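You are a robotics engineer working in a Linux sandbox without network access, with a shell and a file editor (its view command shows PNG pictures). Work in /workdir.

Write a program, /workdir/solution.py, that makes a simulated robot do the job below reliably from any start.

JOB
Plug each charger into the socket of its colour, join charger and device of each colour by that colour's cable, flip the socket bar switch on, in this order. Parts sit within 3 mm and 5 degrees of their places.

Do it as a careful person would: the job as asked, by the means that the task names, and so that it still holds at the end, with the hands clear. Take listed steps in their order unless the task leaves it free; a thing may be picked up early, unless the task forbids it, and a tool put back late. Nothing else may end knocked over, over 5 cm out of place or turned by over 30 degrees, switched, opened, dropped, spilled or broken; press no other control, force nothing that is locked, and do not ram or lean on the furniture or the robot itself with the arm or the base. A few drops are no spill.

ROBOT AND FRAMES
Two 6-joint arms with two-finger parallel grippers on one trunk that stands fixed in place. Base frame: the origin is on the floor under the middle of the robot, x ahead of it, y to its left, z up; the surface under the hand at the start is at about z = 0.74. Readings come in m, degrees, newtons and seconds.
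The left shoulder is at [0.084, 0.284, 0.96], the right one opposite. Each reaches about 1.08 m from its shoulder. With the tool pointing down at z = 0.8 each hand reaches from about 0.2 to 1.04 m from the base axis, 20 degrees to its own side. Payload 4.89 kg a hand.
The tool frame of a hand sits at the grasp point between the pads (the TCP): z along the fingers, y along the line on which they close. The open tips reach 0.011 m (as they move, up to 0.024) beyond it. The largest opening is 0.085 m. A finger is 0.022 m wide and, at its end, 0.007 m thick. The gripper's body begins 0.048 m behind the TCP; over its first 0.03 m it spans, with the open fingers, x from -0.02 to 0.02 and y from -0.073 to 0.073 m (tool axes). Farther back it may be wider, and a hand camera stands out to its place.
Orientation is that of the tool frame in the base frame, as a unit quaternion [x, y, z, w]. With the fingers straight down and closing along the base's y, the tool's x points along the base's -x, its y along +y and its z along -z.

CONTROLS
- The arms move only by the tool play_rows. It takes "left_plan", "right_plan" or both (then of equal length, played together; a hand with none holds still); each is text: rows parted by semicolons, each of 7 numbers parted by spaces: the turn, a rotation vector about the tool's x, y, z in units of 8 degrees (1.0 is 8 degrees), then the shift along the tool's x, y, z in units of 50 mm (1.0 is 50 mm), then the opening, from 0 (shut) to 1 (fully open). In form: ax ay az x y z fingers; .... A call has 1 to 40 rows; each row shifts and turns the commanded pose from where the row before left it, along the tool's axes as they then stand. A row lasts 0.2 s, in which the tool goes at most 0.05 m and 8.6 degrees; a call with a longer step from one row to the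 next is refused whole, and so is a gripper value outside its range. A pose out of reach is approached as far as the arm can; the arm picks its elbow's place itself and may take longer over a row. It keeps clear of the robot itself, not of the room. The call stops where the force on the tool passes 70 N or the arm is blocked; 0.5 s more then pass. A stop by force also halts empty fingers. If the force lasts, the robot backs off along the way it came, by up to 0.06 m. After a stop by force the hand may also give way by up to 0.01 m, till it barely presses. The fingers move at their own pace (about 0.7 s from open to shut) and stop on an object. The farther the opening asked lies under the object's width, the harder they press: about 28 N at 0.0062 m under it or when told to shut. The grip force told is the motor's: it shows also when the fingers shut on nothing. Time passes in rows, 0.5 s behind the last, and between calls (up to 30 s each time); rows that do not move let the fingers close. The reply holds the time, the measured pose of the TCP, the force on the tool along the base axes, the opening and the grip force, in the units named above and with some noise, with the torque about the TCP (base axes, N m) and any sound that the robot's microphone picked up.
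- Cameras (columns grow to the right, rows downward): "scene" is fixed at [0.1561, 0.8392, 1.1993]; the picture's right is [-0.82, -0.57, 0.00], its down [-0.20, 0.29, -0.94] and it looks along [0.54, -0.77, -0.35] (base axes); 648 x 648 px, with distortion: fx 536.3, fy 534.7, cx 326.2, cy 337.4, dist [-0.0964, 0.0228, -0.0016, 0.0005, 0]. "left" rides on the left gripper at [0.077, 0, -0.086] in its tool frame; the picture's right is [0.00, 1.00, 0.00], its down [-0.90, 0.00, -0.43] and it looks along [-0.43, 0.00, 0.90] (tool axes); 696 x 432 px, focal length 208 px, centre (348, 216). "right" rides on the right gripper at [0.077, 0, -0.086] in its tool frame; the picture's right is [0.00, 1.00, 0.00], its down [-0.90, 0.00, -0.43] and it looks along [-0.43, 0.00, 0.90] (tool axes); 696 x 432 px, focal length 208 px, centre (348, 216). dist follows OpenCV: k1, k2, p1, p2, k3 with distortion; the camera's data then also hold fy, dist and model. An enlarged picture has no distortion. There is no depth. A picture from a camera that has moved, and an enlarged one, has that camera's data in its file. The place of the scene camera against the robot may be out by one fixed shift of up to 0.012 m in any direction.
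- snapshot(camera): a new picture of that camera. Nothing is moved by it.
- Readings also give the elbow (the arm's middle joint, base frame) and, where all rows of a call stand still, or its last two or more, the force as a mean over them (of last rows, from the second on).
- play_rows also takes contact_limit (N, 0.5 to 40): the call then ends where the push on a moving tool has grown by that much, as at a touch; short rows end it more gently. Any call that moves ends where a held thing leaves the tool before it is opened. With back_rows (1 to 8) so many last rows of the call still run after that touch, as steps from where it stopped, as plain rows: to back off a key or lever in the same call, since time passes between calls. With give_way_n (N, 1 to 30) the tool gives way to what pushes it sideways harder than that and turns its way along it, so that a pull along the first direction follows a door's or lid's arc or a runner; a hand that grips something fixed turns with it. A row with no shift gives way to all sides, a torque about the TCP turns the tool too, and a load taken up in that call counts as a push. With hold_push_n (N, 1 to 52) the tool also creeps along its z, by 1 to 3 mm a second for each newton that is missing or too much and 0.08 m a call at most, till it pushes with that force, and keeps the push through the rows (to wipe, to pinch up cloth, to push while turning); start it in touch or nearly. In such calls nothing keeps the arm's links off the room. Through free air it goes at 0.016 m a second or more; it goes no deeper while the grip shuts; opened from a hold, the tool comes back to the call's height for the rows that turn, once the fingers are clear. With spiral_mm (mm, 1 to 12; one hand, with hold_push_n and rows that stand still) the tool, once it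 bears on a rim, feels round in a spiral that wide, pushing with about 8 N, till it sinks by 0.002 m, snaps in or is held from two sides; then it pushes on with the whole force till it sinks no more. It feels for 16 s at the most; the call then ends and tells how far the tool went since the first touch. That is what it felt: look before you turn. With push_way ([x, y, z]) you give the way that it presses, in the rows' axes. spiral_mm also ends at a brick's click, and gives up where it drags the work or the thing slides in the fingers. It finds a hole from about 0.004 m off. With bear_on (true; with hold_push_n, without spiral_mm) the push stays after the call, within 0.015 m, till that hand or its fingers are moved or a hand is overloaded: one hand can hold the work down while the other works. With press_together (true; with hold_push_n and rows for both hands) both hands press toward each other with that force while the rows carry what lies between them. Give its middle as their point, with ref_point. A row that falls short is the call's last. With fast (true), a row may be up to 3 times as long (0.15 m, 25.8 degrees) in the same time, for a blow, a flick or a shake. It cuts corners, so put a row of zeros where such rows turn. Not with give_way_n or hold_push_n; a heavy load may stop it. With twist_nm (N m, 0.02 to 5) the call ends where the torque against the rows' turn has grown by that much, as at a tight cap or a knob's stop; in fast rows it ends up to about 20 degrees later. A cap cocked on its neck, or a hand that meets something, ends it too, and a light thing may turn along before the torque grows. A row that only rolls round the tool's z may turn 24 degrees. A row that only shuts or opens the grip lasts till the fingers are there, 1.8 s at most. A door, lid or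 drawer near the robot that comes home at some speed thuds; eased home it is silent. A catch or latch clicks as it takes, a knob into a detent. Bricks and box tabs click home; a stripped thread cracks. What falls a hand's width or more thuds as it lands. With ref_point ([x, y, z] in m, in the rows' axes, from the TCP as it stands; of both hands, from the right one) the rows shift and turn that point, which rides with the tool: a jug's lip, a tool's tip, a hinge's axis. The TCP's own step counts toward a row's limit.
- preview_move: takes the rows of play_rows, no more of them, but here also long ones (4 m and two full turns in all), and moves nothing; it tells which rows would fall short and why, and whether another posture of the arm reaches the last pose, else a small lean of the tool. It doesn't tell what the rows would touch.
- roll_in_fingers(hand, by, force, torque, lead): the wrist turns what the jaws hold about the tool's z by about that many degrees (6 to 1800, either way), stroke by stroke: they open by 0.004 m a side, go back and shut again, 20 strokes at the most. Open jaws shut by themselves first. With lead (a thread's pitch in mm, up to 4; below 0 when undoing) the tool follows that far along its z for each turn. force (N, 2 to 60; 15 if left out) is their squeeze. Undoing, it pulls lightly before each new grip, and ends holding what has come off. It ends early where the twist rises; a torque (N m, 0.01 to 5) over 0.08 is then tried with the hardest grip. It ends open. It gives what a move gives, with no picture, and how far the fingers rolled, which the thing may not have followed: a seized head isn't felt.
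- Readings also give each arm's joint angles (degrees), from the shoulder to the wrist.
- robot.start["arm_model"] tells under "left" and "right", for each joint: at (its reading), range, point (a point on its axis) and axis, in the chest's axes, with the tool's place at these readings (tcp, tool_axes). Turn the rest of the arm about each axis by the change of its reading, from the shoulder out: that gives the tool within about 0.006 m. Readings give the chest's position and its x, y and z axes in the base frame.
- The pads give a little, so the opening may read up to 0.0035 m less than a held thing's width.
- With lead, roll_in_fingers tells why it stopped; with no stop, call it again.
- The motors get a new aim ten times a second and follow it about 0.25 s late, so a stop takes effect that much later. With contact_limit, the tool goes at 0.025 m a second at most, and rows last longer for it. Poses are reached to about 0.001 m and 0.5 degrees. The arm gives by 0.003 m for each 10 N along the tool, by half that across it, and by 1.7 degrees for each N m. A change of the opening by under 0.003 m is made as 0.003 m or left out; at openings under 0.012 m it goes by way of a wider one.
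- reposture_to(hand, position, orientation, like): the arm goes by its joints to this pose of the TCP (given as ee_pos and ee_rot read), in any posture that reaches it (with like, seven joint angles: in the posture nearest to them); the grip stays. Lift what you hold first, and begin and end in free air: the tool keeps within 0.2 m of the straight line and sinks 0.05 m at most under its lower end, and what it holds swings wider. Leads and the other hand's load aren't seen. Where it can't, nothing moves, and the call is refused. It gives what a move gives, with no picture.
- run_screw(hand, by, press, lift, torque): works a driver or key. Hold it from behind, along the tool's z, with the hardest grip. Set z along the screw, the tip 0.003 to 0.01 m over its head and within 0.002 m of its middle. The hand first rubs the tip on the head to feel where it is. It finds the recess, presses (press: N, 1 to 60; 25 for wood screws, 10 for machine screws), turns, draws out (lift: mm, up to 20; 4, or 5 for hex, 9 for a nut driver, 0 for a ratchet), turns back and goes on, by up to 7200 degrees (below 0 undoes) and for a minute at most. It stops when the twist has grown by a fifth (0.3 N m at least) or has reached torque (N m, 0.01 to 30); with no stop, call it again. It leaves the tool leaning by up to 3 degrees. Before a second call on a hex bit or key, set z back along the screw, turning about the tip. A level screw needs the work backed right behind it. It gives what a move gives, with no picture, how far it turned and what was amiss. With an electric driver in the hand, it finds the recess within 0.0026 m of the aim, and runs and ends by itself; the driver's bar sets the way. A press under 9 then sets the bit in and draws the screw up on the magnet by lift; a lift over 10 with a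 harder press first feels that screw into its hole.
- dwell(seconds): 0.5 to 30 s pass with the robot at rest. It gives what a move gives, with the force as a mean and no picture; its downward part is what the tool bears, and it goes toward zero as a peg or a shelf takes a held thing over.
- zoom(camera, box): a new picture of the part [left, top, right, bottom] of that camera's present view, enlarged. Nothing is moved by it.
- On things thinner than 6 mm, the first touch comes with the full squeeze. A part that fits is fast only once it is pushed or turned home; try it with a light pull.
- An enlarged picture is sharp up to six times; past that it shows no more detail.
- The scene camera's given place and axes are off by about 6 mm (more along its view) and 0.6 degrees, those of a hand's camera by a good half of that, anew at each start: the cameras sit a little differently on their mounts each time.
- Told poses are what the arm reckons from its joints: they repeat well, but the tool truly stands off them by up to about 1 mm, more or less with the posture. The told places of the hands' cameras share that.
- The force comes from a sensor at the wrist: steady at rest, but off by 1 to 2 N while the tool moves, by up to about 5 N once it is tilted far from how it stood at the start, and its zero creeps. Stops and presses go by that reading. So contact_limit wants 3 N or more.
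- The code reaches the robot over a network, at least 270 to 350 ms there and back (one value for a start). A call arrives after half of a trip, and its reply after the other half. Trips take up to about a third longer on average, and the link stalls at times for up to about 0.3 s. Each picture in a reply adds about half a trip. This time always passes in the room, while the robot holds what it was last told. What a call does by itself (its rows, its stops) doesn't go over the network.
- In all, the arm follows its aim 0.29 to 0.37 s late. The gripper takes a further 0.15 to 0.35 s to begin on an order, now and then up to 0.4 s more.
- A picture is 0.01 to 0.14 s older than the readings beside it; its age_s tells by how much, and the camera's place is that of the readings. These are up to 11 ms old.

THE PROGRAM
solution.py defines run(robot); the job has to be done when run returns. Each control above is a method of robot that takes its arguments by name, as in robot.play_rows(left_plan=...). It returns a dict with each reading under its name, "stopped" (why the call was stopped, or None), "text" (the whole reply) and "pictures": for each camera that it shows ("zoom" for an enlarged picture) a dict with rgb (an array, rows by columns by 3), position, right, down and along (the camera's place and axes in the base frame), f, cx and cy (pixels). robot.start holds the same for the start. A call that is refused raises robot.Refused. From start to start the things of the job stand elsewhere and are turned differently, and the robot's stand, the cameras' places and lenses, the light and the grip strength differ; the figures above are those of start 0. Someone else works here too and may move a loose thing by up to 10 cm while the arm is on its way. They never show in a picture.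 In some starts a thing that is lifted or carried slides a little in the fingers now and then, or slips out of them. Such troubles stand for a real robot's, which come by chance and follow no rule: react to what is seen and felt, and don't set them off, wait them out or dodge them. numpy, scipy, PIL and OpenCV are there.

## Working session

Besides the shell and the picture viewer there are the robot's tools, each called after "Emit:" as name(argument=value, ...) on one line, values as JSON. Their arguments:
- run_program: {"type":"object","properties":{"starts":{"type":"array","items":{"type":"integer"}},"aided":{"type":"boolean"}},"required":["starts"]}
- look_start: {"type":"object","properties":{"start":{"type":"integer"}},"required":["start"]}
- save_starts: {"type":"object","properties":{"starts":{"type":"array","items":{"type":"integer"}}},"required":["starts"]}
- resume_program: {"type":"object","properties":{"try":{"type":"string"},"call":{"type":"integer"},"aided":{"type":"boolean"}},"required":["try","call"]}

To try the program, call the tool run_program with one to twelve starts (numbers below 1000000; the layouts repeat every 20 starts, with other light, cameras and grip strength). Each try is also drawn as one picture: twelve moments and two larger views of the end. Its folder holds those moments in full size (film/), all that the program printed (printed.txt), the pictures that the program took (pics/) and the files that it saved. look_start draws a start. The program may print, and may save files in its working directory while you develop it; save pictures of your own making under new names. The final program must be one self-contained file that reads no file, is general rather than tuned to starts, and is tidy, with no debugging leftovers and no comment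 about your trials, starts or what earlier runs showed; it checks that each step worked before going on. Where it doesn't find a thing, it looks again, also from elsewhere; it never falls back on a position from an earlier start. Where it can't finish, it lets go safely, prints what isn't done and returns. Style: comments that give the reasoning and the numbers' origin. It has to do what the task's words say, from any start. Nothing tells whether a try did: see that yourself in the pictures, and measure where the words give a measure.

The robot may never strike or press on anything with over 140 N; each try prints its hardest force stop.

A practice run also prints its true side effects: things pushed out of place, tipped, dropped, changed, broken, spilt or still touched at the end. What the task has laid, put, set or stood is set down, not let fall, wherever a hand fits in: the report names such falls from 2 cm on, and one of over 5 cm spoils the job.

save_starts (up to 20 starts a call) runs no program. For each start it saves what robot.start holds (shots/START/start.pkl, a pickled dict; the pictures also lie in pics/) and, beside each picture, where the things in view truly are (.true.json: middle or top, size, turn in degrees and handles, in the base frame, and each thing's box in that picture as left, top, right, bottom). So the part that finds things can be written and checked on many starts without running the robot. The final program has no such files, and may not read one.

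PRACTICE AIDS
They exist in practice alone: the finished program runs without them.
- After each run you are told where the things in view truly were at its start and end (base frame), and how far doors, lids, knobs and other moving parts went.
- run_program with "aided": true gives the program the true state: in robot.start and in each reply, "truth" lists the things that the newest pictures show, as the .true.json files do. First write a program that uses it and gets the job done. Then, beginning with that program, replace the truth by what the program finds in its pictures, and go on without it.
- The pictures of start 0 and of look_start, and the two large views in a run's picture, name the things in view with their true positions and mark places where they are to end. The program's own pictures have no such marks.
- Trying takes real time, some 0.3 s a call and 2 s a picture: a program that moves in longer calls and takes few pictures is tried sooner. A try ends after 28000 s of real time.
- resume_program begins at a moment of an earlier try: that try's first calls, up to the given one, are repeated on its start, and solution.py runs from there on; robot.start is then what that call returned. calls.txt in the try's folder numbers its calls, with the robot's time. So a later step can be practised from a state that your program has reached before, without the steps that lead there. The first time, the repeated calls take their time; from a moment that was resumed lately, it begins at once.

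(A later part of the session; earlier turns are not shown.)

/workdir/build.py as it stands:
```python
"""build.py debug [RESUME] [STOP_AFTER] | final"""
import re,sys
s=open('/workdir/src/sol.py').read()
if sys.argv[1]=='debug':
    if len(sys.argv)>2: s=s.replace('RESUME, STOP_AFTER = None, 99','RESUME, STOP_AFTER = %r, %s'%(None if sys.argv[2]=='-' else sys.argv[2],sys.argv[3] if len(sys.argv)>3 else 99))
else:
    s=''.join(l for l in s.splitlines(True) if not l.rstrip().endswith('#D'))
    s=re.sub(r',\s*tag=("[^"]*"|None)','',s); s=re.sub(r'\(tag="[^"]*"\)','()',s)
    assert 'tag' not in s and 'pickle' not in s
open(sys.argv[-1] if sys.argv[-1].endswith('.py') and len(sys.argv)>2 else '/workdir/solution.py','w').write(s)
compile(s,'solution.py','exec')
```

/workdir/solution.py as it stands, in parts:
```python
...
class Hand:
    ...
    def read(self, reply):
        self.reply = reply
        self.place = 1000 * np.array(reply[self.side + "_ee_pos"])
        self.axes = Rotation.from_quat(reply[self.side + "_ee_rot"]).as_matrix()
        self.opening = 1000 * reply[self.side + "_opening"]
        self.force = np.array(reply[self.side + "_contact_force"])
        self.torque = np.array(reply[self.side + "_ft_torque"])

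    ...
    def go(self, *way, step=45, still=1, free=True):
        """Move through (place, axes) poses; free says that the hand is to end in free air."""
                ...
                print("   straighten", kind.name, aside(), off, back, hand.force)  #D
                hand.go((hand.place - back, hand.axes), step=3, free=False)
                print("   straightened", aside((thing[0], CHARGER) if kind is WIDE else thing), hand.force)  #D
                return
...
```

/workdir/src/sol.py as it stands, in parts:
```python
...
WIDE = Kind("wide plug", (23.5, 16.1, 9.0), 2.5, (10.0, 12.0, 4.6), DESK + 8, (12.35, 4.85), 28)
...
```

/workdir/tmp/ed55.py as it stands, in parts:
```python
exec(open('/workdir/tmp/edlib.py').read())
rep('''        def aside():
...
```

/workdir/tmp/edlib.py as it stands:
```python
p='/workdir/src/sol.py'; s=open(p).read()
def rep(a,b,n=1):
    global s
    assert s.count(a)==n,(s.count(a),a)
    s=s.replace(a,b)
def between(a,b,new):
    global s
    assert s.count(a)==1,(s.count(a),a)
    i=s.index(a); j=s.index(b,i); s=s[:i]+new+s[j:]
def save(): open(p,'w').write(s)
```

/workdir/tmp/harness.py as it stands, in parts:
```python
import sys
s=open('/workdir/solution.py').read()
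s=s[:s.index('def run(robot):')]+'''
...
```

Emit:
resume_program(try="051_start7016", call=249, aided=true)

```text
start 7016: the program ran to its end; ended at 596 s after 38 calls; force stops 0; side effects: none; picture: runs/053_start7016/film.png
truly, at the start (base frame, m): red charger middle [0.671, 0.347, 0.775], turned -172.0 degrees; green charger middle [0.682, 0.268, 0.775], turned -172.0 degrees; yellow charger middle [0.577, 0.333, 0.775], turned -172.0 degrees; purple charger middle [0.588, 0.254, 0.775], turned -172.0 degrees; red cable middle [0.634, -0.02, 0.746]; red wide plug middle [0.614, 0.144, 0.748], turned 91.0 degrees; red small plug middle [0.654, 0.143, 0.748], turned 88.0 degrees; green cable middle [0.55, -0.02, 0.746]; green wide plug middle [0.53, 0.144, 0.748], turned 91.0 degrees; green small plug middle [0.57, 0.143, 0.748], turned 87.0 degrees; yellow cable middle [0.634, -0.39, 0.746]; yellow wide plug middle [0.614, -0.226, 0.748], turned 91.0 degrees; yellow small plug middle [0.654, -0.227, 0.748], turned 89.0 degrees; purple cable middle [0.55, -0.39, 0.746]; purple wide plug middle [0.53, -0.226, 0.748], turned 91.0 degrees; purple small plug middle [0.57, -0.227, 0.748], turned 89.0 degrees
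truly, at the end (base frame, m): red charger middle [0.795, 0.412, 0.782], turned -17.0 degrees; green charger middle [0.794, 0.26, 0.781], turned -1.0 degrees; yellow charger middle [0.795, 0.184, 0.782], turned -86.0 degrees; purple charger middle [0.795, 0.336, 0.782], turned -63.0 degrees; red cable middle [0.622, -0.025, 0.751]; red wide plug middle [0.614, 0.144, 0.748], turned 93.0 degrees; red small plug middle [0.706, 0.059, 0.775], turned 19.0 degrees; green cable middle [0.605, 0.072, 0.76]; green wide plug middle [0.748, 0.26, 0.779], turned -1.0 degrees; green small plug middle [0.703, -0.13, 0.775], turned 24.0 degrees; yellow cable middle [0.637, -0.389, 0.746]; yellow wide plug middle [0.621, -0.225, 0.748], turned -133.0 degrees; yellow small plug middle [0.654, -0.227, 0.748], turned 89.0 degrees; purple cable middle [0.587, -0.232, 0.754]; purple wide plug middle [0.529, -0.221, 0.748], turned 56.0 degrees; purple small plug middle [0.705, -0.036, 0.785], turned 0.0 degrees
   mount [ 0.1 -1.6 -5.7  1.4  4.6 -6.4] [-1.9 -0.5 -0.8] [125  63  32  49  43  55  59]
CHARGER [ 0.1  0.4 -2.5 -0.5  3.3 -0.8] 0.8779761904761905 [('green charger', [0.794, 0.26, 0.78], 94, [0.764, 0.796]), ('green cable', [0.566, -0.066, 0.753], None, None), ('green wide plug', [0.53, 0.144, 0.748], 90, [0.744, 0.753]), ('green small plug', [0.703, -0.13, 0.775], 90, [0.771, 0.78])]
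===== green wide plug 0 left t 545.4
   fit 7 port [757.6 260.3 777.3  -0.    0.    0.1] 1.00
   fit 9 lying [529.1 142.4 748.1  90.    1.3  -1.2] 0.98
   hold Hold(ends=False, ahead=0) True [529.1 142.4 748.1  90.    1.3  -1.2]
   l t 564.5 [528.8 139.4 767.8] [89.7  0.1 -0.1] F [ 1.2 -0.7 -0.1] o 22.7 {'contact_limit': 5} ["stopped in row 9 (left hand): the force on the tool changed by as much as was asked; the commanded pose now lies on the row's line, as far along as the tool got"]
   floor at 0.23161110782723424
   closed 15.9 [528.9 139.2 769. ] [90.2 -0.1  0.2]
   carry [528.8 142.4 700.8 260.3] 790.5
   believed [699.6 261.2 790.8   0.2  -0.   -0.2]
   fit 10 held [699.1 261.2 790.8   1.5   0.7  -0.2] 0.91
   held [-0.4 -0.1  0.   1.2  0.7  0. ] 0.91
   believed [726.5 260.6 777.3  -0.   -0.    0.1]
   fit 11 held [726.7 261.1 777.3  -0.6   0.6   0.1] 0.92
   held [ 0.2  0.4  0.  -0.6  0.6  0. ] 0.92
   fit 11 slot [757.8 260.6 777.3  -0.    0.    0. ] 0.98
   l t 579.9 [733.7 260.4 798.6] [-0.7 -1.3  0.1] F [ 1.5 -0.9 -0.8] o 15.9 {'contact_limit': 4} ["stopped in row 5 (left hand): the force on the tool changed by as much as was asked; the commanded pose now lies on the row's line, as far along as the tool got"]
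   tip t [0.2 0.2 0.4] -2 False [-0.2  0.1 -0.1]
   l t 581.9 [736.6 260.2 799. ] [-0.7 -1.5  0.2] F [-7.1 -0.4  2. ] o 15.9 {'hold_push_n': 9} []
   tip l [3.  0.  0.7] 7 False [-0.2 -0.1 -0. ]
   l t 585.1 [744.9 260.1 797.3] [-0.7 -2.5 -0. ] F [-24.6  -1.6   3. ] o 15.9 {'hold_push_n': 28} ['heard: snap']
   tip p [10.9 -0.2 -1.4] 25 True [-0.2 -1.1 -0.2]
   straighten wide plug [-0.  -0.2 -1.4] [ 0.   0.8 -5.5] [ 0.   0.7 -4.6] [-24.6  -1.6   3. ]
   straightened [ 0.   1.  -2.1] [-5.4  0.6 -2.8]
PORTOFF [ 0.2  1.  -4.1]
CHARGER [-0.2  0.2 -1.2  0.   1.5 -0.2] 0.7648809523809523 [('green charger', [0.794, 0.26, 0.781], 92, [0.766, 0.796]), ('green cable', [0.605, 0.072, 0.76], None, None), ('green wide plug', [0.748, 0.26, 0.779], 93, [0.774, 0.785]), ('green small plug', [0.703, -0.13, 0.775], 90, [0.771, 0.78])]
```

```bash
cd /workdir && python3 - <<'E'
s=open('/workdir/solution.py').read()
a="                hand.go((hand.place - back, hand.axes), step=3, free=False)\n"
assert s.count(a)==1
s=s.replace(a,"                hand.go((hand.aim[0] - back, hand.axes), (hand.aim[0] - back, hand.axes), (hand.place - back, hand.axes), step=3, free=False)\n")
open('/workdir/solution.py','w').write(s)
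E
```

```text
(no output)
```

Emit:
resume_program(try="051_start7016", call=249, aided=true)

```text
start 7016: the program ran to its end; ended at 604 s after 43 calls; force stops 0; side effects: none; picture: runs/054_start7016/film.png
truly, at the start (base frame, m): red charger middle [0.671, 0.347, 0.775], turned -172.0 degrees; green charger middle [0.682, 0.268, 0.775], turned -172.0 degrees; yellow charger middle [0.577, 0.333, 0.775], turned -172.0 degrees; purple charger middle [0.588, 0.254, 0.775], turned -172.0 degrees; red cable middle [0.634, -0.02, 0.746]; red wide plug middle [0.614, 0.144, 0.748], turned 91.0 degrees; red small plug middle [0.654, 0.143, 0.748], turned 88.0 degrees; green cable middle [0.55, -0.02, 0.746]; green wide plug middle [0.53, 0.144, 0.748], turned 91.0 degrees; green small plug middle [0.57, 0.143, 0.748], turned 87.0 degrees; yellow cable middle [0.634, -0.39, 0.746]; yellow wide plug middle [0.614, -0.226, 0.748], turned 91.0 degrees; yellow small plug middle [0.654, -0.227, 0.748], turned 89.0 degrees; purple cable middle [0.55, -0.39, 0.746]; purple wide plug middle [0.53, -0.226, 0.748], turned 91.0 degrees; purple small plug middle [0.57, -0.227, 0.748], turned 89.0 degrees
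truly, at the end (base frame, m): red charger middle [0.795, 0.412, 0.782], turned -17.0 degrees; green charger middle [0.795, 0.26, 0.781], turned -1.0 degrees; yellow charger middle [0.795, 0.184, 0.782], turned -86.0 degrees; purple charger middle [0.795, 0.336, 0.782], turned -63.0 degrees; red cable middle [0.622, -0.025, 0.751]; red wide plug middle [0.614, 0.144, 0.748], turned 94.0 degrees; red small plug middle [0.706, 0.059, 0.775], turned 22.0 degrees; green cable middle [0.605, 0.072, 0.76]; green wide plug middle [0.748, 0.26, 0.78], turned -6.0 degrees; green small plug middle [0.703, -0.13, 0.775], turned 28.0 degrees; yellow cable middle [0.637, -0.389, 0.746]; yellow wide plug middle [0.621, -0.225, 0.748], turned -133.0 degrees; yellow small plug middle [0.654, -0.227, 0.748], turned 89.0 degrees; purple cable middle [0.587, -0.232, 0.754]; purple wide plug middle [0.529, -0.221, 0.748], turned 56.0 degrees; purple small plug middle [0.705, -0.036, 0.785], turned 0.0 degrees
2  0.1  0.1] F [ 1.1 -0.6  0.5] o 22.7 {'contact_limit': 5} ["stopped in row 9 (left hand): the force on the tool changed by as much as was asked; the commanded pose now lies on the row's line, as far along as the tool got"]
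   floor at 0.3000000000000682
   closed 15.9 [528.9 139.6 768.9] [89.6 -0.3 -0.2]
   carry [529.  142.5 700.6 260.4] 790.5
   believed [700.8 260.2 790.7  -0.   -0.    0. ]
   fit 10 held [700.8 260.1 790.7   0.3   0.8   0. ] 0.92
   held [ 0.1 -0.1  0.   0.3  0.8  0. ] 0.92
   believed [726.7 260.5 777.4  -0.3  -0.1  -0.3]
   fit 11 held [726.5 260.3 777.4  -0.3   0.3  -0.3] 0.92
   held [-0.2 -0.1  0.  -0.   0.4  0. ] 0.92
   fit 11 slot [757.3 260.1 777.6  -0.    0.    0. ] 0.95
   l t 578.7 [733.5 260.1 798.6] [-1.  -1.4 -0.1] F [ 0.8 -1.1 -1.3] o 15.9 {'contact_limit': 4} ["stopped in row 6 (left hand): the force on the tool changed by as much as was asked; the commanded pose now lies on the row's line, as far along as the tool got"]
   tip t [ 0.3 -0.5  0. ] -1 False [-0.3  0.2  0. ]
   l t 580.7 [733.7 260.1 798.8] [-0.8 -1.9 -0.4] F [-9.8 -1.4  0.6] o 15.9 {'hold_push_n': 9} []
   tip l [ 0.3 -0.5 -0. ] 10 False [-0.1 -0.3 -0.2]
   believed [726.7 260.4 777.4  -0.1   0.2   0.1]
   fit 12 held [727.  260.5 777.4  -0.4   0.4   0.1] 0.93
   held [ 0.3  0.1  0.  -0.4  0.2  0. ] 0.93
   fit 12 slot [757.4 260.2 777.6  -0.    0.    0. ] 0.95
   face at 0.5
   l t 587.3 [735.2 260.3 798.5] [-0.3 -1.4 -0.2] F [ 2.3 -0.7 -0.9] o 15.9 {'contact_limit': 4} ["stopped in row 8 (left hand): the force on the tool changed by as much as was asked; the commanded pose now lies on the row's line, as far along as the tool got"]
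   tip t [ 1.7 -0.1  0.5] -2 False [ 0.   0.4 -0.1]
   l t 589.3 [737.4 260.2 799. ] [-0.3 -1.9 -0.2] F [-8.9 -0.6  3.7] o 15.9 {'hold_push_n': 9} []
   tip l [ 3.7 -0.2  0.8] 9 False [ 0.  -0.2 -0.1]
   l t 592.5 [745.7 259.9 797.3] [-0.3 -2.9 -0.1] F [-24.8   0.7   2.8] o 15.9 {'hold_push_n': 28} ['heard: snap']
   tip p [11.7 -0.5 -1.3] 25 True [ 0.  -1.1  0.1]
   straighten wide plug [-0.  -0.5 -1.3] [ 0.   0.2 -5.1] [ 0.   0.1 -4.1] [-24.8   0.7   2.8]
   straightened [ 0.   0.3 -2. ] [-2.8 -0.6 -3.1]
PORTOFF [-0.2  0.6 -3.7]
CHARGER [ 0.2  0.  -0.8 -0.1  0.8 -0.6] 0.7952522255192879 [('green charger', [0.795, 0.26, 0.781], 92, [0.767, 0.796]), ('green cable', [0.605, 0.072, 0.76], None, None), ('green wide plug', [0.748, 0.26, 0.78], 92, [0.774, 0.785]), ('green small plug', [0.703, -0.13, 0.775], 90, [0.771, 0.78])]
```

```bash
cd /workdir && cat > tmp/ed56.py <<'E'
exec(open('/workdir/tmp/edlib.py').read())
rep('''                hand.go((hand.place - back, hand.axes), step=3, free=False)
''','''                if kind is WIDE and back.any():   # the push, kept on, lays it flat against the bar
                    hand.go((hand.aim[0] - back, stood[1]), step=2, free=False)
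                hand.go((stood[0] - back, stood[1]), step=3, free=False)
''')
save()
E
python3 tmp/ed56.py && python3 build.py debug && python3 tmp/harness.py 051_start7016 green "[560., 140, 748, 90, 0, 0]"
```

```text
(no output)
```

Emit:
resume_program(try="051_start7016", call=249, aided=true)

```text
start 7016: the program ran to its end; ended at 608 s after 44 calls; force stops 0; side effects: none; picture: runs/055_start7016/film.png
truly, at the start (base frame, m): red charger middle [0.671, 0.347, 0.775], turned -172.0 degrees; green charger middle [0.682, 0.268, 0.775], turned -172.0 degrees; yellow charger middle [0.577, 0.333, 0.775], turned -172.0 degrees; purple charger middle [0.588, 0.254, 0.775], turned -172.0 degrees; red cable middle [0.634, -0.02, 0.746]; red wide plug middle [0.614, 0.144, 0.748], turned 91.0 degrees; red small plug middle [0.654, 0.143, 0.748], turned 88.0 degrees; green cable middle [0.55, -0.02, 0.746]; green wide plug middle [0.53, 0.144, 0.748], turned 91.0 degrees; green small plug middle [0.57, 0.143, 0.748], turned 87.0 degrees; yellow cable middle [0.634, -0.39, 0.746]; yellow wide plug middle [0.614, -0.226, 0.748], turned 91.0 degrees; yellow small plug middle [0.654, -0.227, 0.748], turned 89.0 degrees; purple cable middle [0.55, -0.39, 0.746]; purple wide plug middle [0.53, -0.226, 0.748], turned 91.0 degrees; purple small plug middle [0.57, -0.227, 0.748], turned 89.0 degrees
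truly, at the end (base frame, m): red charger middle [0.795, 0.412, 0.782], turned -17.0 degrees; green charger middle [0.795, 0.26, 0.781], turned 5.0 degrees; yellow charger middle [0.795, 0.184, 0.782], turned -86.0 degrees; purple charger middle [0.795, 0.336, 0.782], turned -63.0 degrees; red cable middle [0.622, -0.025, 0.751]; red wide plug middle [0.614, 0.144, 0.748], turned 94.0 degrees; red small plug middle [0.706, 0.059, 0.775], turned 21.0 degrees; green cable middle [0.605, 0.072, 0.76]; green wide plug middle [0.748, 0.26, 0.78], turned -11.0 degrees; green small plug middle [0.703, -0.13, 0.775], turned 30.0 degrees; yellow cable middle [0.637, -0.389, 0.746]; yellow wide plug middle [0.621, -0.225, 0.748], turned -134.0 degrees; yellow small plug middle [0.654, -0.227, 0.748], turned 90.0 degrees; purple cable middle [0.587, -0.232, 0.754]; purple wide plug middle [0.529, -0.221, 0.748], turned 56.0 degrees; purple small plug middle [0.705, -0.036, 0.785], turned 0.0 degrees
[89.7 -0.   0.2] F [ 1.2 -0.6 -0.2] o 22.7 {'contact_limit': 5} ["stopped in row 9 (left hand): the force on the tool changed by as much as was asked; the commanded pose now lies on the row's line, as far along as the tool got"]
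   floor at -0.21834455748637538
   closed 15.9 [529.3 138.9 768.9] [90.2  0.2 -0.3]
   carry [529.4 142.2 701.  260.4] 790.5
   believed [700.3 261.3 790.6   0.4   0.3  -0.1]
   fit 10 held [699.4 261.4 790.6   0.9   1.   -0.1] 0.89
   held [-0.9  0.1  0.   0.5  0.7  0. ] 0.89
   believed [726.7 260.8 777.1  -0.    0.2  -0. ]
   fit 11 held [726.8 260.9 777.1  -0.2   0.1  -0. ] 0.90
   held [ 0.1  0.1  0.  -0.1 -0.   0. ] 0.90
   fit 11 slot [757.7 260.5 777.1  -0.    0.    0. ] 0.98
   l t 581.5 [732.6 260.7 797.5] [-0.3 -0.3 -0.3] F [ 0.7 -0.5 -1.9] o 15.9 {'contact_limit': 4} ["stopped in row 6 (left hand): the force on the tool changed by as much as was asked; the commanded pose now lies on the row's line, as far along as the tool got"]
   tip t [-1.   0.3  0.1] -1 False [-0.2  0.1 -0. ]
   l t 583.5 [732.7 260.7 797.7] [-0.3 -0.8 -0.2] F [-8.4 -0.8  0.4] o 15.9 {'hold_push_n': 9} []
   tip l [-1.1  0.3  0.1] 8 False [-0.2 -0.3  0.1]
   believed [728.6 260.6 777.1  -0.2   0.3  -0.1]
   fit 12 held [729.2 260.4 777.1   0.6   0.2  -0.1] 0.92
   held [ 0.6 -0.2  0.   0.8 -0.1  0. ] 0.92
   fit 12 slot [757.7 260.3 777.1  -0.    0.    0. ] 0.95
   face at -0.5
   l t 589.9 [734.5 260.6 798.4] [-0.8 -0.1 -0.5] F [ 1.8 -0.6 -1.4] o 15.9 {'contact_limit': 4} ["stopped in row 8 (left hand): the force on the tool changed by as much as was asked; the commanded pose now lies on the row's line, as far along as the tool got"]
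   tip t [2.  0.2 0.5] -2 False [ 0.2  0.3 -0.1]
   l t 591.9 [736.7 260.7 798.6] [-0.8 -0.5 -0.5] F [-8.6 -0.6  2.8] o 15.9 {'hold_push_n': 9} []
   tip l [4.1 0.3 0.5] 9 False [ 0.2 -0.1 -0.1]
   l t 595.1 [744.8 260.1 797.2] [-0.7 -1.8 -0.2] F [-25.8   1.    2. ] o 15.9 {'hold_push_n': 28} ['heard: snap']
   tip p [11.7 -0.1 -1.5] 26 True [ 0.3 -1.4  0.1]
   straighten wide plug [-0.  -0.1 -1.5] [ 0.   0.6 -5.8] [ 0.   0.5 -4.8] [-25.8   1.    2. ]
   straightened [ 0.   0.5 -2.6] [-3.2  0.2 -4.1]
PORTOFF [ 0.1  0.7 -4.3]
CHARGER [ 0.3  0.2 -0.4 -0.1  0.7 -0.7] 0.7299703264094956 [('green charger', [0.795, 0.26, 0.781], 91, [0.767, 0.796]), ('green cable', [0.605, 0.072, 0.76], None, None), ('green wide plug', [0.748, 0.26, 0.78], 92, [0.775, 0.785]), ('green small plug', [0.703, -0.13, 0.775], 90, [0.771, 0.78])]
```

```bash
cd /workdir && python3 build.py final && cp solution.py src/final_056.py && cp src/sol.py src/sol_056.py && diff src/final_050.py solution.py; awk 'length>100' solution.py; python3 -m pyflakes solution.py 2>&1 | head; md5sum solution.py
```

```text
1300,1301c1300,1302
<         def aside():
<             return nose(hand.place, hand.axes) - depth() * way
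---
>         def aside(line=thing):
>             off = nose(hand.place, hand.axes) + self.ports[thing][:3] - self.ports[line][:3]
>             return off - (off @ way) * way
1337,1339c1338,1344
<                 # What a plug has dragged off the line by more than a mm is taken back.
<                 dragged = aside() * (1 - 1 / max(np.linalg.norm(aside()), 1)) * (kind in PLUGS)
<                 hand.go((hand.place - dragged, hand.axes), step=3, free=False)
---
>                 # A plug may have dragged its device aside, or its charger may hang aslant on its
>                 # prongs. What is over a mm off the device's or the socket's line is taken back.
>                 off = aside((thing[0], CHARGER) if kind is WIDE else thing) * (kind in PLUGS)
>                 back = off * (1 - 1 / max(np.linalg.norm(off), 1))
>                 if kind is WIDE and back.any():   # the push, kept on, lays it flat against the bar
>                     hand.go((hand.aim[0] - back, stood[1]), step=2, free=False)
>                 hand.go((stood[0] - back, stood[1]), step=3, free=False)
python3.13: No module named pyflakes
cf458428290b13f9d313560ea18bc234  solution.py
```

Emit:
run_program(starts=[8000,8002,8003,8005,8007,8008,8010,8011,8013,8016,8018,8019], aided=false)

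```text
start 8000: the program ran to its end; ended at 868 s after 418 calls; force stops 0; side effects: none; picture: runs/056_start8000/film.png
truly, at the start (base frame, m): red charger middle [0.675, 0.34, 0.775], turned 170.0 degrees; green charger middle [0.661, 0.261, 0.775], turned 170.0 degrees; yellow charger middle [0.582, 0.357, 0.775], turned 170.0 degrees; purple charger middle [0.567, 0.279, 0.775], turned 170.0 degrees; red cable middle [0.634, -0.02, 0.746]; red wide plug middle [0.614, 0.144, 0.748], turned 91.0 degrees; red small plug middle [0.654, 0.143, 0.748], turned 88.0 degrees; green cable middle [0.55, -0.02, 0.746]; green wide plug middle [0.53, 0.144, 0.748], turned 91.0 degrees; green small plug middle [0.57, 0.143, 0.748], turned 87.0 degrees; yellow cable middle [0.634, -0.39, 0.746]; yellow wide plug middle [0.614, -0.226, 0.748], turned 91.0 degrees; yellow small plug middle [0.654, -0.227, 0.748], turned 89.0 degrees; purple cable middle [0.55, -0.39, 0.746]; purple wide plug middle [0.53, -0.226, 0.748], turned 91.0 degrees; purple small plug middle [0.57, -0.227, 0.748], turned 89.0 degrees
truly, at the end (base frame, m): red charger middle [0.795, 0.412, 0.782], turned -89.0 degrees; green charger middle [0.795, 0.26, 0.782], turned -65.0 degrees; yellow charger middle [0.795, 0.184, 0.782], turned -81.0 degrees; purple charger middle [0.795, 0.336, 0.781], turned -43.0 degrees; red cable middle [0.591, 0.255, 0.763]; red wide plug middle [0.748, 0.412, 0.782], turned -22.0 degrees; red small plug middle [0.69, 0.057, 0.775], turned 0.0 degrees; green cable middle [0.603, 0.087, 0.762]; green wide plug middle [0.748, 0.26, 0.781], turned 41.0 degrees; green small plug middle [0.693, -0.132, 0.775], turned 70.0 degrees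; yellow cable middle [0.602, -0.037, 0.767]; yellow wide plug middle [0.748, 0.184, 0.782], turned -7.0 degrees; yellow small plug middle [0.692, -0.226, 0.782], turned 7.0 degrees; purple cable middle [0.588, 0.143, 0.764]; purple wide plug middle [0.748, 0.337, 0.781], turned -60.0 degrees; socket bar switch middle [0.839, 0.298, 0.821], turned to 6.0 degrees (shut -6.0, open 6.0)
truly, parts that move: socket bar switch turns from -6 (shut) to 6 (open) degrees: 6 at the start, 6 to 6 on the way, 6 at the end

start 8002: the program ran to its end; ended at 921 s after 430 calls; force stops 0; side effects: none; picture: runs/056_start8002/film.png
truly, at the start (base frame, m): red charger middle [0.752, 0.306, 0.775], turned -179.0 degrees; green charger middle [0.754, 0.226, 0.775], turned -179.0 degrees; yellow charger middle [0.657, 0.303, 0.775], turned -179.0 degrees; purple charger middle [0.659, 0.223, 0.775], turned -179.0 degrees; red cable middle [0.684, -0.07, 0.746]; red wide plug middle [0.664, 0.094, 0.748], turned 91.0 degrees; red small plug middle [0.704, 0.093, 0.748], turned 88.0 degrees; green cable middle [0.6, -0.07, 0.746]; green wide plug middle [0.58, 0.094, 0.748], turned 91.0 degrees; green small plug middle [0.62, 0.093, 0.748], turned 87.0 degrees; yellow cable middle [0.684, -0.44, 0.746]; yellow wide plug middle [0.664, -0.276, 0.748], turned 91.0 degrees; yellow small plug middle [0.704, -0.277, 0.748], turned 89.0 degrees; purple cable middle [0.6, -0.44, 0.746]; purple wide plug middle [0.58, -0.276, 0.748], turned 91.0 degrees; purple small plug middle [0.62, -0.277, 0.748], turned 89.0 degrees
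truly, at the end (base frame, m): red charger middle [0.845, 0.362, 0.781], turned 0.0 degrees; green charger middle [0.845, 0.21, 0.781], turned 12.0 degrees; yellow charger middle [0.845, 0.134, 0.782], turned -80.0 degrees; purple charger middle [0.845, 0.286, 0.781], turned -37.0 degrees; red cable middle [0.643, 0.204, 0.763]; red wide plug middle [0.798, 0.362, 0.781], turned -6.0 degrees; red small plug middle [0.75, 0.008, 0.775], turned 11.0 degrees; green cable middle [0.656, 0.038, 0.762]; green wide plug middle [0.798, 0.21, 0.781], turned 36.0 degrees; green small plug middle [0.749, -0.181, 0.775], turned 67.0 degrees; yellow cable middle [0.651, -0.082, 0.764]; yellow wide plug middle [0.798, 0.134, 0.781], turned 17.0 degrees; yellow small plug middle [0.748, -0.276, 0.782], turned 7.0 degrees; purple cable middle [0.641, 0.092, 0.764]; purple wide plug middle [0.798, 0.286, 0.781], turned -24.0 degrees; purple small plug middle [0.749, -0.088, 0.785], turned 5.0 degrees
A go at the purple charger failed: the fingers closed to 0.0 mm on the purple charger.

start 8003: the program ran to its end; ended at 868 s after 422 calls; force stops 0; side effects: none; picture: runs/056_start8003/film.png
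truly, at the start (base frame, m): red charger middle [0.664, 0.311, 0.775], turned -179.0 degrees; green charger middle [0.666, 0.231, 0.775], turned -179.0 degrees; yellow charger middle [0.569, 0.31, 0.775], turned -179.0 degrees; purple charger middle [0.571, 0.23, 0.775], turned -179.0 degrees; red cable middle [0.634, -0.07, 0.746]; red wide plug middle [0.614, 0.094, 0.748], turned 91.0 degrees; red small plug middle [0.654, 0.093, 0.748], turned 88.0 degrees; green cable middle [0.55, -0.07, 0.746]; green wide plug middle [0.53, 0.094, 0.748], turned 91.0 degrees; green small plug middle [0.57, 0.093, 0.748], turned 87.0 degrees; yellow cable middle [0.634, -0.44, 0.746]; yellow wide plug middle [0.614, -0.276, 0.748], turned 91.0 degrees; yellow small plug middle [0.654, -0.277, 0.748], turned 89.0 degrees; purple cable middle [0.55, -0.44, 0.746]; purple wide plug middle [0.53, -0.276, 0.748], turned 91.0 degrees; purple small plug middle [0.57, -0.277, 0.748], turned 89.0 degrees
truly, at the end (base frame, m): red charger middle [0.795, 0.362, 0.781], turned 17.0 degrees; green charger middle [0.795, 0.21, 0.782], turned -75.0 degrees; yellow charger middle [0.795, 0.134, 0.781], turned 54.0 degrees; purple charger middle [0.795, 0.286, 0.782], turned 11.0 degrees; red cable middle [0.592, 0.201, 0.764]; red wide plug middle [0.748, 0.362, 0.781], turned 41.0 degrees; red small plug middle [0.694, 0.007, 0.775], turned -25.0 degrees; green cable middle [0.605, 0.037, 0.762]; green wide plug middle [0.748, 0.209, 0.781], turned 28.0 degrees; green small plug middle [0.695, -0.182, 0.775], turned 78.0 degrees; yellow cable middle [0.599, -0.081, 0.764]; yellow wide plug middle [0.748, 0.134, 0.781], turned 51.0 degrees; yellow small plug middle [0.694, -0.276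, 0.782], turned 7.0 degrees; purple cable middle [0.589, 0.092, 0.764]; purple wide plug middle [0.748, 0.286, 0.781], turned 84.0 degrees; purple small plug middle [0.695, -0.088, 0.785], turned 32.0 degrees

start 8005: the program ran to its end; ended at 830 s after 407 calls; force stops 0; side effects: none; picture: runs/056_start8005/film.png
truly, at the start (base frame, m): red charger middle [0.607, 0.35, 0.775], turned -180.0 degrees; green charger middle [0.607, 0.27, 0.775], turned -180.0 degrees; yellow charger middle [0.512, 0.35, 0.775], turned -180.0 degrees; purple charger middle [0.512, 0.27, 0.775], turned 180.0 degrees; red cable middle [0.584, -0.02, 0.746]; red wide plug middle [0.564, 0.144, 0.748], turned 91.0 degrees; red small plug middle [0.604, 0.143, 0.748], turned 88.0 degrees; green cable middle [0.5, -0.02, 0.746]; green wide plug middle [0.48, 0.144, 0.748], turned 91.0 degrees; green small plug middle [0.52, 0.143, 0.748], turned 87.0 degrees; yellow cable middle [0.584, -0.39, 0.746]; yellow wide plug middle [0.564, -0.226, 0.748], turned 91.0 degrees; yellow small plug middle [0.604, -0.227, 0.748], turned 89.0 degrees; purple cable middle [0.5, -0.39, 0.746]; purple wide plug middle [0.48, -0.226, 0.748], turned 91.0 degrees; purple small plug middle [0.52, -0.227, 0.748], turned 89.0 degrees
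truly, at the end (base frame, m): red charger middle [0.745, 0.412, 0.782], turned 62.0 degrees; green charger middle [0.745, 0.26, 0.781], turned -33.0 degrees; yellow charger middle [0.745, 0.184, 0.782], turned -59.0 degrees; purple charger middle [0.745, 0.336, 0.781], turned 4.0 degrees; red cable middle [0.561, 0.231, 0.764]; red wide plug middle [0.698, 0.412, 0.781], turned -71.0 degrees; red small plug middle [0.656, 0.052, 0.775], turned -1.0 degrees; green cable middle [0.571, 0.101, 0.765]; green wide plug middle [0.698, 0.26, 0.78], turned -41.0 degrees; green small plug middle [0.654, -0.138, 0.775], turned 68.0 degrees; yellow cable middle [0.555, -0.036, 0.764]; yellow wide plug middle [0.698, 0.184, 0.781], turned -134.0 degrees; yellow small plug middle [0.651, -0.231, 0.782], turned -34.0 degrees; purple cable middle [0.543, 0.145, 0.765]; purple wide plug middle [0.698, 0.336, 0.781], turned 43.0 degrees; purple small plug middle [0.655, -0.043, 0.785], turned -23.0 degrees
A go at the yellow charger failed: it slipped out of the fingers.

start 8007: the program ran to its end; ended at 894 s after 440 calls; force stops 0; side effects: none; picture: runs/056_start8007/film.png
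truly, at the start (base frame, m): red charger middle [0.708, 0.341, 0.775], turned 167.0 degrees; green charger middle [0.69, 0.263, 0.775], turned 167.0 degrees; yellow charger middle [0.615, 0.362, 0.775], turned 167.0 degrees; purple charger middle [0.597, 0.284, 0.775], turned 167.0 degrees; red cable middle [0.634, -0.02, 0.746]; red wide plug middle [0.614, 0.144, 0.748], turned 91.0 degrees; red small plug middle [0.654, 0.143, 0.748], turned 88.0 degrees; green cable middle [0.55, -0.02, 0.746]; green wide plug middle [0.53, 0.144, 0.748], turned 91.0 degrees; green small plug middle [0.57, 0.143, 0.748], turned 87.0 degrees; yellow cable middle [0.634, -0.39, 0.746]; yellow wide plug middle [0.614, -0.226, 0.748], turned 91.0 degrees; yellow small plug middle [0.654, -0.227, 0.748], turned 89.0 degrees; purple cable middle [0.55, -0.39, 0.746]; purple wide plug middle [0.53, -0.226, 0.748], turned 91.0 degrees; purple small plug middle [0.57, -0.227, 0.748], turned 89.0 degrees
truly, at the end (base frame, m): red charger middle [0.734, 0.419, 0.753], turned -179.0 degrees; green charger middle [0.795, 0.26, 0.781], turned -34.0 degrees; yellow charger middle [0.795, 0.184, 0.781], turned -3.0 degrees; purple charger middle [0.795, 0.336, 0.782], turned -1.0 degrees; red cable middle [0.561, 0.248, 0.756]; red wide plug middle [0.681, 0.423, 0.754], turned -112.0 degrees; red small plug middle [0.692, 0.057, 0.775], turned 1.0 degrees; green cable middle [0.604, 0.089, 0.761]; green wide plug middle [0.748, 0.26, 0.781], turned -7.0 degrees; green small plug middle [0.695, -0.131, 0.775], turned 30.0 degrees; yellow cable middle [0.601, -0.035, 0.766]; yellow wide plug middle [0.748, 0.184, 0.781], turned -62.0 degrees; yellow small plug middle [0.694, -0.225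, 0.782], turned 0.0 degrees; purple cable middle [0.589, 0.142, 0.764]; purple wide plug middle [0.748, 0.336, 0.781], turned -65.0 degrees; purple small plug middle [0.695, -0.037, 0.785], turned 1.0 degrees
A go at the red wide plug failed: the opening for the red wide plug is not where it was.
A go at the red wide plug failed: the opening for the red wide plug is not to be seen.
A go at the red wide plug failed: the opening for the red wide plug is not to be seen.
A go at the red wide plug failed: the opening for the red wide plug is not to be seen.
A go at the red wide plug failed: the opening for the red wide plug is not to be seen.
A go at the red wide plug failed: the opening for the red wide plug is not to be seen.
A go at the red wide plug failed: the opening for the red wide plug is not to be seen.
Stopped: the opening for the red wide plug is not to be seen. Not done: red wide plug, switch.

start 8008: the program ran to its end; ended at 837 s after 412 calls; force stops 0; side effects: none; picture: runs/056_start8008/film.png
truly, at the start (base frame, m): red charger middle [0.748, 0.347, 0.775], turned 177.0 degrees; green charger middle [0.743, 0.267, 0.775], turned 177.0 degrees; yellow charger middle [0.653, 0.353, 0.775], turned 177.0 degrees; purple charger middle [0.648, 0.273, 0.775], turned 177.0 degrees; red cable middle [0.684, -0.02, 0.746]; red wide plug middle [0.664, 0.144, 0.748], turned 91.0 degrees; red small plug middle [0.704, 0.143, 0.748], turned 88.0 degrees; green cable middle [0.6, -0.02, 0.746]; green wide plug middle [0.58, 0.144, 0.748], turned 91.0 degrees; green small plug middle [0.62, 0.143, 0.748], turned 87.0 degrees; yellow cable middle [0.684, -0.39, 0.746]; yellow wide plug middle [0.664, -0.226, 0.748], turned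 91.0 degrees; yellow small plug middle [0.704, -0.227, 0.748], turned 89.0 degrees; purple cable middle [0.6, -0.39, 0.746]; purple wide plug middle [0.58, -0.226, 0.748], turned 91.0 degrees; purple small plug middle [0.62, -0.227, 0.748], turned 89.0 degrees
truly, at the end (base frame, m): red charger middle [0.845, 0.412, 0.782], turned -76.0 degrees; green charger middle [0.845, 0.26, 0.781], turned -62.0 degrees; yellow charger middle [0.845, 0.184, 0.781], turned -2.0 degrees; purple charger middle [0.845, 0.336, 0.782], turned 0.0 degrees; red cable middle [0.641, 0.254, 0.763]; red wide plug middle [0.798, 0.412, 0.782], turned -70.0 degrees; red small plug middle [0.74, 0.056, 0.775], turned 26.0 degrees; green cable middle [0.653, 0.087, 0.762]; green wide plug middle [0.798, 0.26, 0.781], turned -21.0 degrees; green small plug middle [0.743, -0.132, 0.775], turned 73.0 degrees; yellow cable middle [0.65, -0.036, 0.766]; yellow wide plug middle [0.798, 0.183, 0.781], turned -22.0 degrees; yellow small plug middle [0.742, -0.227, 0.782], turned -33.0 degrees; purple cable middle [0.638, 0.141, 0.764]; purple wide plug middle [0.798, 0.336, 0.781], turned -14.0 degrees; purple small plug middle [0.742, -0.038, 0.785], turned 5.0 degrees

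start 8010: the program ran to its end; ended at 924 s after 438 calls; force stops 0; side effects: none; picture: runs/056_start8010/film.png
truly, at the start (base frame, m): red charger middle [0.823, 0.279, 0.775], turned 178.0 degrees; green charger middle [0.82, 0.199, 0.775], turned 178.0 degrees; yellow charger middle [0.728, 0.282, 0.775], turned 178.0 degrees; purple charger middle [0.725, 0.202, 0.775], turned 178.0 degrees; red cable middle [0.734, -0.07, 0.746]; red wide plug middle [0.714, 0.094, 0.748], turned 91.0 degrees; red small plug middle [0.754, 0.093, 0.748], turned 88.0 degrees; green cable middle [0.65, -0.07, 0.746]; green wide plug middle [0.63, 0.094, 0.748], turned 91.0 degrees; green small plug middle [0.67, 0.093, 0.748], turned 87.0 degrees; yellow cable middle [0.734, -0.44, 0.746]; yellow wide plug middle [0.714, -0.276, 0.748], turned 91.0 degrees; yellow small plug middle [0.754, -0.277, 0.748], turned 89.0 degrees; purple cable middle [0.65, -0.44, 0.746]; purple wide plug middle [0.63, -0.276, 0.748], turned 91.0 degrees; purple small plug middle [0.67, -0.277, 0.748], turned 89.0 degrees
truly, at the end (base frame, m): red charger middle [0.895, 0.362, 0.781], turned -4.0 degrees; green charger middle [0.895, 0.21, 0.781], turned 4.0 degrees; yellow charger middle [0.895, 0.134, 0.781], turned 3.0 degrees; purple charger middle [0.895, 0.286, 0.781], turned 0.0 degrees; red cable middle [0.688, 0.202, 0.761]; red wide plug middle [0.848, 0.362, 0.78], turned 10.0 degrees; red small plug middle [0.795, 0.009, 0.775], turned 34.0 degrees; green cable middle [0.701, 0.029, 0.761]; green wide plug middle [0.848, 0.21, 0.781], turned 1.0 degrees; green small plug middle [0.793, -0.18, 0.775], turned 70.0 degrees; yellow cable middle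 [0.694, -0.07, 0.761]; yellow wide plug middle [0.848, 0.134, 0.78], turned -5.0 degrees; yellow small plug middle [0.789, -0.275, 0.782], turned 62.0 degrees; purple cable middle [0.69, 0.098, 0.763]; purple wide plug middle [0.848, 0.286, 0.78], turned -4.0 degrees; purple small plug middle [0.794, -0.086, 0.785], turned -10.0 degrees

start 8011: the program ran to its end; ended at 830 s after 430 calls; force stops 0; side effects: none; picture: runs/056_start8011/film.png
truly, at the start (base frame, m): red charger middle [0.729, 0.357, 0.775], turned 175.0 degrees; green charger middle [0.721, 0.277, 0.775], turned 175.0 degrees; yellow charger middle [0.634, 0.365, 0.775], turned 175.0 degrees; purple charger middle [0.627, 0.286, 0.775], turned 175.0 degrees; red cable middle [0.684, -0.02, 0.746]; red wide plug middle [0.664, 0.144, 0.748], turned 91.0 degrees; red small plug middle [0.704, 0.143, 0.748], turned 88.0 degrees; green cable middle [0.6, -0.02, 0.746]; green wide plug middle [0.58, 0.144, 0.748], turned 91.0 degrees; green small plug middle [0.62, 0.143, 0.748], turned 87.0 degrees; yellow cable middle [0.684, -0.39, 0.746]; yellow wide plug middle [0.664, -0.226, 0.748], turned 91.0 degrees; yellow small plug middle [0.704, -0.227, 0.748], turned 89.0 degrees; purple cable middle [0.6, -0.39, 0.746]; purple wide plug middle [0.58, -0.226, 0.748], turned 91.0 degrees; purple small plug middle [0.62, -0.227, 0.748], turned 89.0 degrees
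truly, at the end (base frame, m): red charger middle [0.781, 0.417, 0.76], turned -89.0 degrees; green charger middle [0.845, 0.26, 0.781], turned -1.0 degrees; yellow charger middle [0.845, 0.184, 0.782], turned 66.0 degrees; purple charger middle [0.845, 0.336, 0.782], turned -77.0 degrees; red cable middle [0.608, 0.244, 0.758]; red wide plug middle [0.732, 0.416, 0.76], turned -90.0 degrees; red small plug middle [0.743, 0.058, 0.775], turned -2.0 degrees; green cable middle [0.652, 0.083, 0.761]; green wide plug middle [0.798, 0.26, 0.781], turned -9.0 degrees; green small plug middle [0.742, -0.13, 0.775], turned 41.0 degrees; yellow cable middle [0.644, -0.025, 0.763]; yellow wide plug middle [0.798, 0.184, 0.781], turned -16.0 degrees; yellow small plug middle [0.739, -0.224, 0.782], turned 5.0 degrees; purple cable middle [0.639, 0.146, 0.764]; purple wide plug middle [0.798, 0.336, 0.782], turned -70.0 degrees; purple small plug middle [0.743, -0.036, 0.785], turned -7.0 degrees
A go at the red wide plug failed: the opening for the red wide plug is not where it was.
A go at the red wide plug failed: the opening for the red wide plug is not to be seen.
A go at the red wide plug failed: the opening for the red wide plug is not to be seen.
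A go at the red wide plug failed: the opening for the red wide plug is not to be seen.
A go at the red wide plug failed: the opening for the red wide plug is not to be seen.
A go at the red wide plug failed: the opening for the red wide plug is not to be seen.
A go at the red wide plug failed: the opening for the red wide plug is not to be seen.
Stopped: the opening for the red wide plug is not to be seen. Not done: red wide plug, switch.

start 8013: the program ran to its end; ended at 904 s after 425 calls; force stops 0; side effects: none; picture: runs/056_start8013/film.png
truly, at the start (base frame, m): red charger middle [0.714, 0.306, 0.775], turned -177.0 degrees; green charger middle [0.718, 0.226, 0.775], turned -177.0 degrees; yellow charger middle [0.619, 0.301, 0.775], turned -177.0 degrees; purple charger middle [0.623, 0.221, 0.775], turned -177.0 degrees; red cable middle [0.684, -0.07, 0.746]; red wide plug middle [0.664, 0.094, 0.748], turned 91.0 degrees; red small plug middle [0.704, 0.093, 0.748], turned 88.0 degrees; green cable middle [0.6, -0.07, 0.746]; green wide plug middle [0.58, 0.094, 0.748], turned 91.0 degrees; green small plug middle [0.62, 0.093, 0.748], turned 87.0 degrees; yellow cable middle [0.684, -0.44, 0.746]; yellow wide plug middle [0.664, -0.276, 0.748], turned 91.0 degrees; yellow small plug middle [0.704, -0.277, 0.748], turned 89.0 degrees; purple cable middle [0.6, -0.44, 0.746]; purple wide plug middle [0.58, -0.276, 0.748], turned 91.0 degrees; purple small plug middle [0.62, -0.277, 0.748], turned 89.0 degrees
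truly, at the end (base frame, m): red charger middle [0.845, 0.362, 0.781], turned -31.0 degrees; green charger middle [0.845, 0.21, 0.781], turned -4.0 degrees; yellow charger middle [0.845, 0.134, 0.782], turned -89.0 degrees; purple charger middle [0.845, 0.286, 0.781], turned 0.0 degrees; red cable middle [0.641, 0.197, 0.764]; red wide plug middle [0.798, 0.362, 0.781], turned -28.0 degrees; red small plug middle [0.761, 0.013, 0.775], turned -31.0 degrees; green cable middle [0.655, 0.045, 0.762]; green wide plug middle [0.798, 0.21, 0.78], turned -12.0 degrees; green small plug middle [0.751, -0.176, 0.775], turned 0.0 degrees; yellow cable middle [0.65, -0.079, 0.762]; yellow wide plug middle [0.799, 0.134, 0.782], turned -64.0 degrees; yellow small plug middle [0.747, -0.272, 0.782], turned 28.0 degrees; purple cable middle [0.643, 0.093, 0.764]; purple wide plug middle [0.798, 0.286, 0.78], turned -2.0 degrees; purple small plug middle [0.757, -0.083, 0.785], turned 0.0 degrees

start 8016: the program ran to its end; ended at 831 s after 404 calls; force stops 0; side effects: none; picture: runs/056_start8016/film.png
truly, at the start (base frame, m): red charger middle [0.671, 0.347, 0.775], turned -172.0 degrees; green charger middle [0.682, 0.268, 0.775], turned -172.0 degrees; yellow charger middle [0.577, 0.333, 0.775], turned -172.0 degrees; purple charger middle [0.588, 0.254, 0.775], turned -172.0 degrees; red cable middle [0.634, -0.02, 0.746]; red wide plug middle [0.614, 0.144, 0.748], turned 91.0 degrees; red small plug middle [0.654, 0.143, 0.748], turned 88.0 degrees; green cable middle [0.55, -0.02, 0.746]; green wide plug middle [0.53, 0.144, 0.748], turned 91.0 degrees; green small plug middle [0.57, 0.143, 0.748], turned 87.0 degrees; yellow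 cable middle [0.634, -0.39, 0.746]; yellow wide plug middle [0.614, -0.226, 0.748], turned 91.0 degrees; yellow small plug middle [0.654, -0.227, 0.748], turned 89.0 degrees; purple cable middle [0.55, -0.39, 0.746]; purple wide plug middle [0.53, -0.226, 0.748], turned 91.0 degrees; purple small plug middle [0.57, -0.227, 0.748], turned 89.0 degrees
truly, at the end (base frame, m): red charger middle [0.795, 0.412, 0.782], turned -60.0 degrees; green charger middle [0.795, 0.26, 0.782], turned -72.0 degrees; yellow charger middle [0.795, 0.184, 0.782], turned -27.0 degrees; purple charger middle [0.795, 0.336, 0.781], turned -13.0 degrees; red cable middle [0.611, 0.232, 0.764]; red wide plug middle [0.748, 0.412, 0.781], turned -40.0 degrees; red small plug middle [0.704, 0.056, 0.775], turned -3.0 degrees; green cable middle [0.62, 0.105, 0.765]; green wide plug middle [0.748, 0.26, 0.782], turned 70.0 degrees; green small plug middle [0.704, -0.132, 0.775], turned 76.0 degrees; yellow cable middle [0.607, -0.039, 0.764]; yellow wide plug middle [0.749, 0.184, 0.781], turned -21.0 degrees; yellow small plug middle [0.703, -0.227, 0.782], turned 6.0 degrees; purple cable middle [0.592, 0.147, 0.766]; purple wide plug middle [0.748, 0.336, 0.78], turned -2.0 degrees; purple small plug middle [0.705, -0.038, 0.785], turned 11.0 degrees

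start 8018: the program ran to its end; ended at 896 s after 434 calls; force stops 0; side effects: none; picture: runs/056_start8018/film.png
truly, at the start (base frame, m): red charger middle [0.829, 0.291, 0.775], turned 171.0 degrees; green charger middle [0.817, 0.212, 0.775], turned 171.0 degrees; yellow charger middle [0.735, 0.306, 0.775], turned 171.0 degrees; purple charger middle [0.723, 0.227, 0.775], turned 171.0 degrees; red cable middle [0.734, -0.07, 0.746]; red wide plug middle [0.714, 0.094, 0.748], turned 91.0 degrees; red small plug middle [0.754, 0.093, 0.748], turned 88.0 degrees; green cable middle [0.65, -0.07, 0.746]; green wide plug middle [0.63, 0.094, 0.748], turned 91.0 degrees; green small plug middle [0.67, 0.093, 0.748], turned 87.0 degrees; yellow cable middle [0.734, -0.44, 0.746]; yellow wide plug middle [0.714, -0.276, 0.748], turned 91.0 degrees; yellow small plug middle [0.754, -0.277, 0.748], turned 89.0 degrees; purple cable middle [0.65, -0.44, 0.746]; purple wide plug middle [0.63, -0.276, 0.748], turned 91.0 degrees; purple small plug middle [0.67, -0.277, 0.748], turned 89.0 degrees
truly, at the end (base frame, m): red charger middle [0.895, 0.362, 0.782], turned -63.0 degrees; green charger middle [0.895, 0.21, 0.781], turned 3.0 degrees; yellow charger middle [0.895, 0.134, 0.782], turned 78.0 degrees; purple charger middle [0.895, 0.286, 0.781], turned -1.0 degrees; red cable middle [0.688, 0.201, 0.761]; red wide plug middle [0.848, 0.362, 0.781], turned -78.0 degrees; red small plug middle [0.793, 0.008, 0.775], turned 9.0 degrees; green cable middle [0.701, 0.028, 0.761]; green wide plug middle [0.848, 0.21, 0.78], turned -11.0 degrees; green small plug middle [0.791, -0.181, 0.775], turned 58.0 degrees; yellow cable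 middle [0.694, -0.07, 0.762]; yellow wide plug middle [0.848, 0.134, 0.782], turned 90.0 degrees; yellow small plug middle [0.788, -0.276, 0.782], turned -43.0 degrees; purple cable middle [0.689, 0.098, 0.763]; purple wide plug middle [0.848, 0.286, 0.781], turned 20.0 degrees; purple small plug middle [0.792, -0.087, 0.785], turned 5.0 degrees

start 8019: the program ran to its end; ended at 828 s after 406 calls; force stops 0; side effects: none; picture: runs/056_start8019/film.png
truly, at the start (base frame, m): red charger middle [0.698, 0.342, 0.775], turned -178.0 degrees; green charger middle [0.7, 0.262, 0.775], turned -178.0 degrees; yellow charger middle [0.603, 0.339, 0.775], turned -178.0 degrees; purple charger middle [0.605, 0.259, 0.775], turned -178.0 degrees; red cable middle [0.634, -0.02, 0.746]; red wide plug middle [0.614, 0.144, 0.748], turned 91.0 degrees; red small plug middle [0.654, 0.143, 0.748], turned 88.0 degrees; green cable middle [0.55, -0.02, 0.746]; green wide plug middle [0.53, 0.144, 0.748], turned 91.0 degrees; green small plug middle [0.57, 0.143, 0.748], turned 87.0 degrees; yellow cable middle [0.634, -0.39, 0.746]; yellow wide plug middle [0.614, -0.226, 0.748], turned 91.0 degrees; yellow small plug middle [0.654, -0.227, 0.748], turned 89.0 degrees; purple cable middle [0.55, -0.39, 0.746]; purple wide plug middle [0.53, -0.226, 0.748], turned 91.0 degrees; purple small plug middle [0.57, -0.227, 0.748], turned 89.0 degrees
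truly, at the end (base frame, m): red charger middle [0.795, 0.412, 0.781], turned 0.0 degrees; green charger middle [0.795, 0.26, 0.781], turned -2.0 degrees; yellow charger middle [0.795, 0.184, 0.781], turned -1.0 degrees; purple charger middle [0.795, 0.336, 0.782], turned -8.0 degrees; red cable middle [0.593, 0.254, 0.763]; red wide plug middle [0.748, 0.412, 0.781], turned 18.0 degrees; red small plug middle [0.693, 0.056, 0.775], turned -49.0 degrees; green cable middle [0.604, 0.084, 0.762]; green wide plug middle [0.748, 0.26, 0.78], turned -11.0 degrees; green small plug middle [0.695, -0.132, 0.775], turned 51.0 degrees; yellow cable middle [0.601, -0.036, 0.765]; yellow wide plug middle [0.748, 0.184, 0.781], turned 6.0 degrees; yellow small plug middle [0.693, -0.226, 0.782], turned -2.0 degrees; purple cable middle [0.589, 0.142, 0.765]; purple wide plug middle [0.748, 0.336, 0.781], turned -37.0 degrees; purple small plug middle [0.695, -0.038, 0.785], turned -32.0 degrees
```

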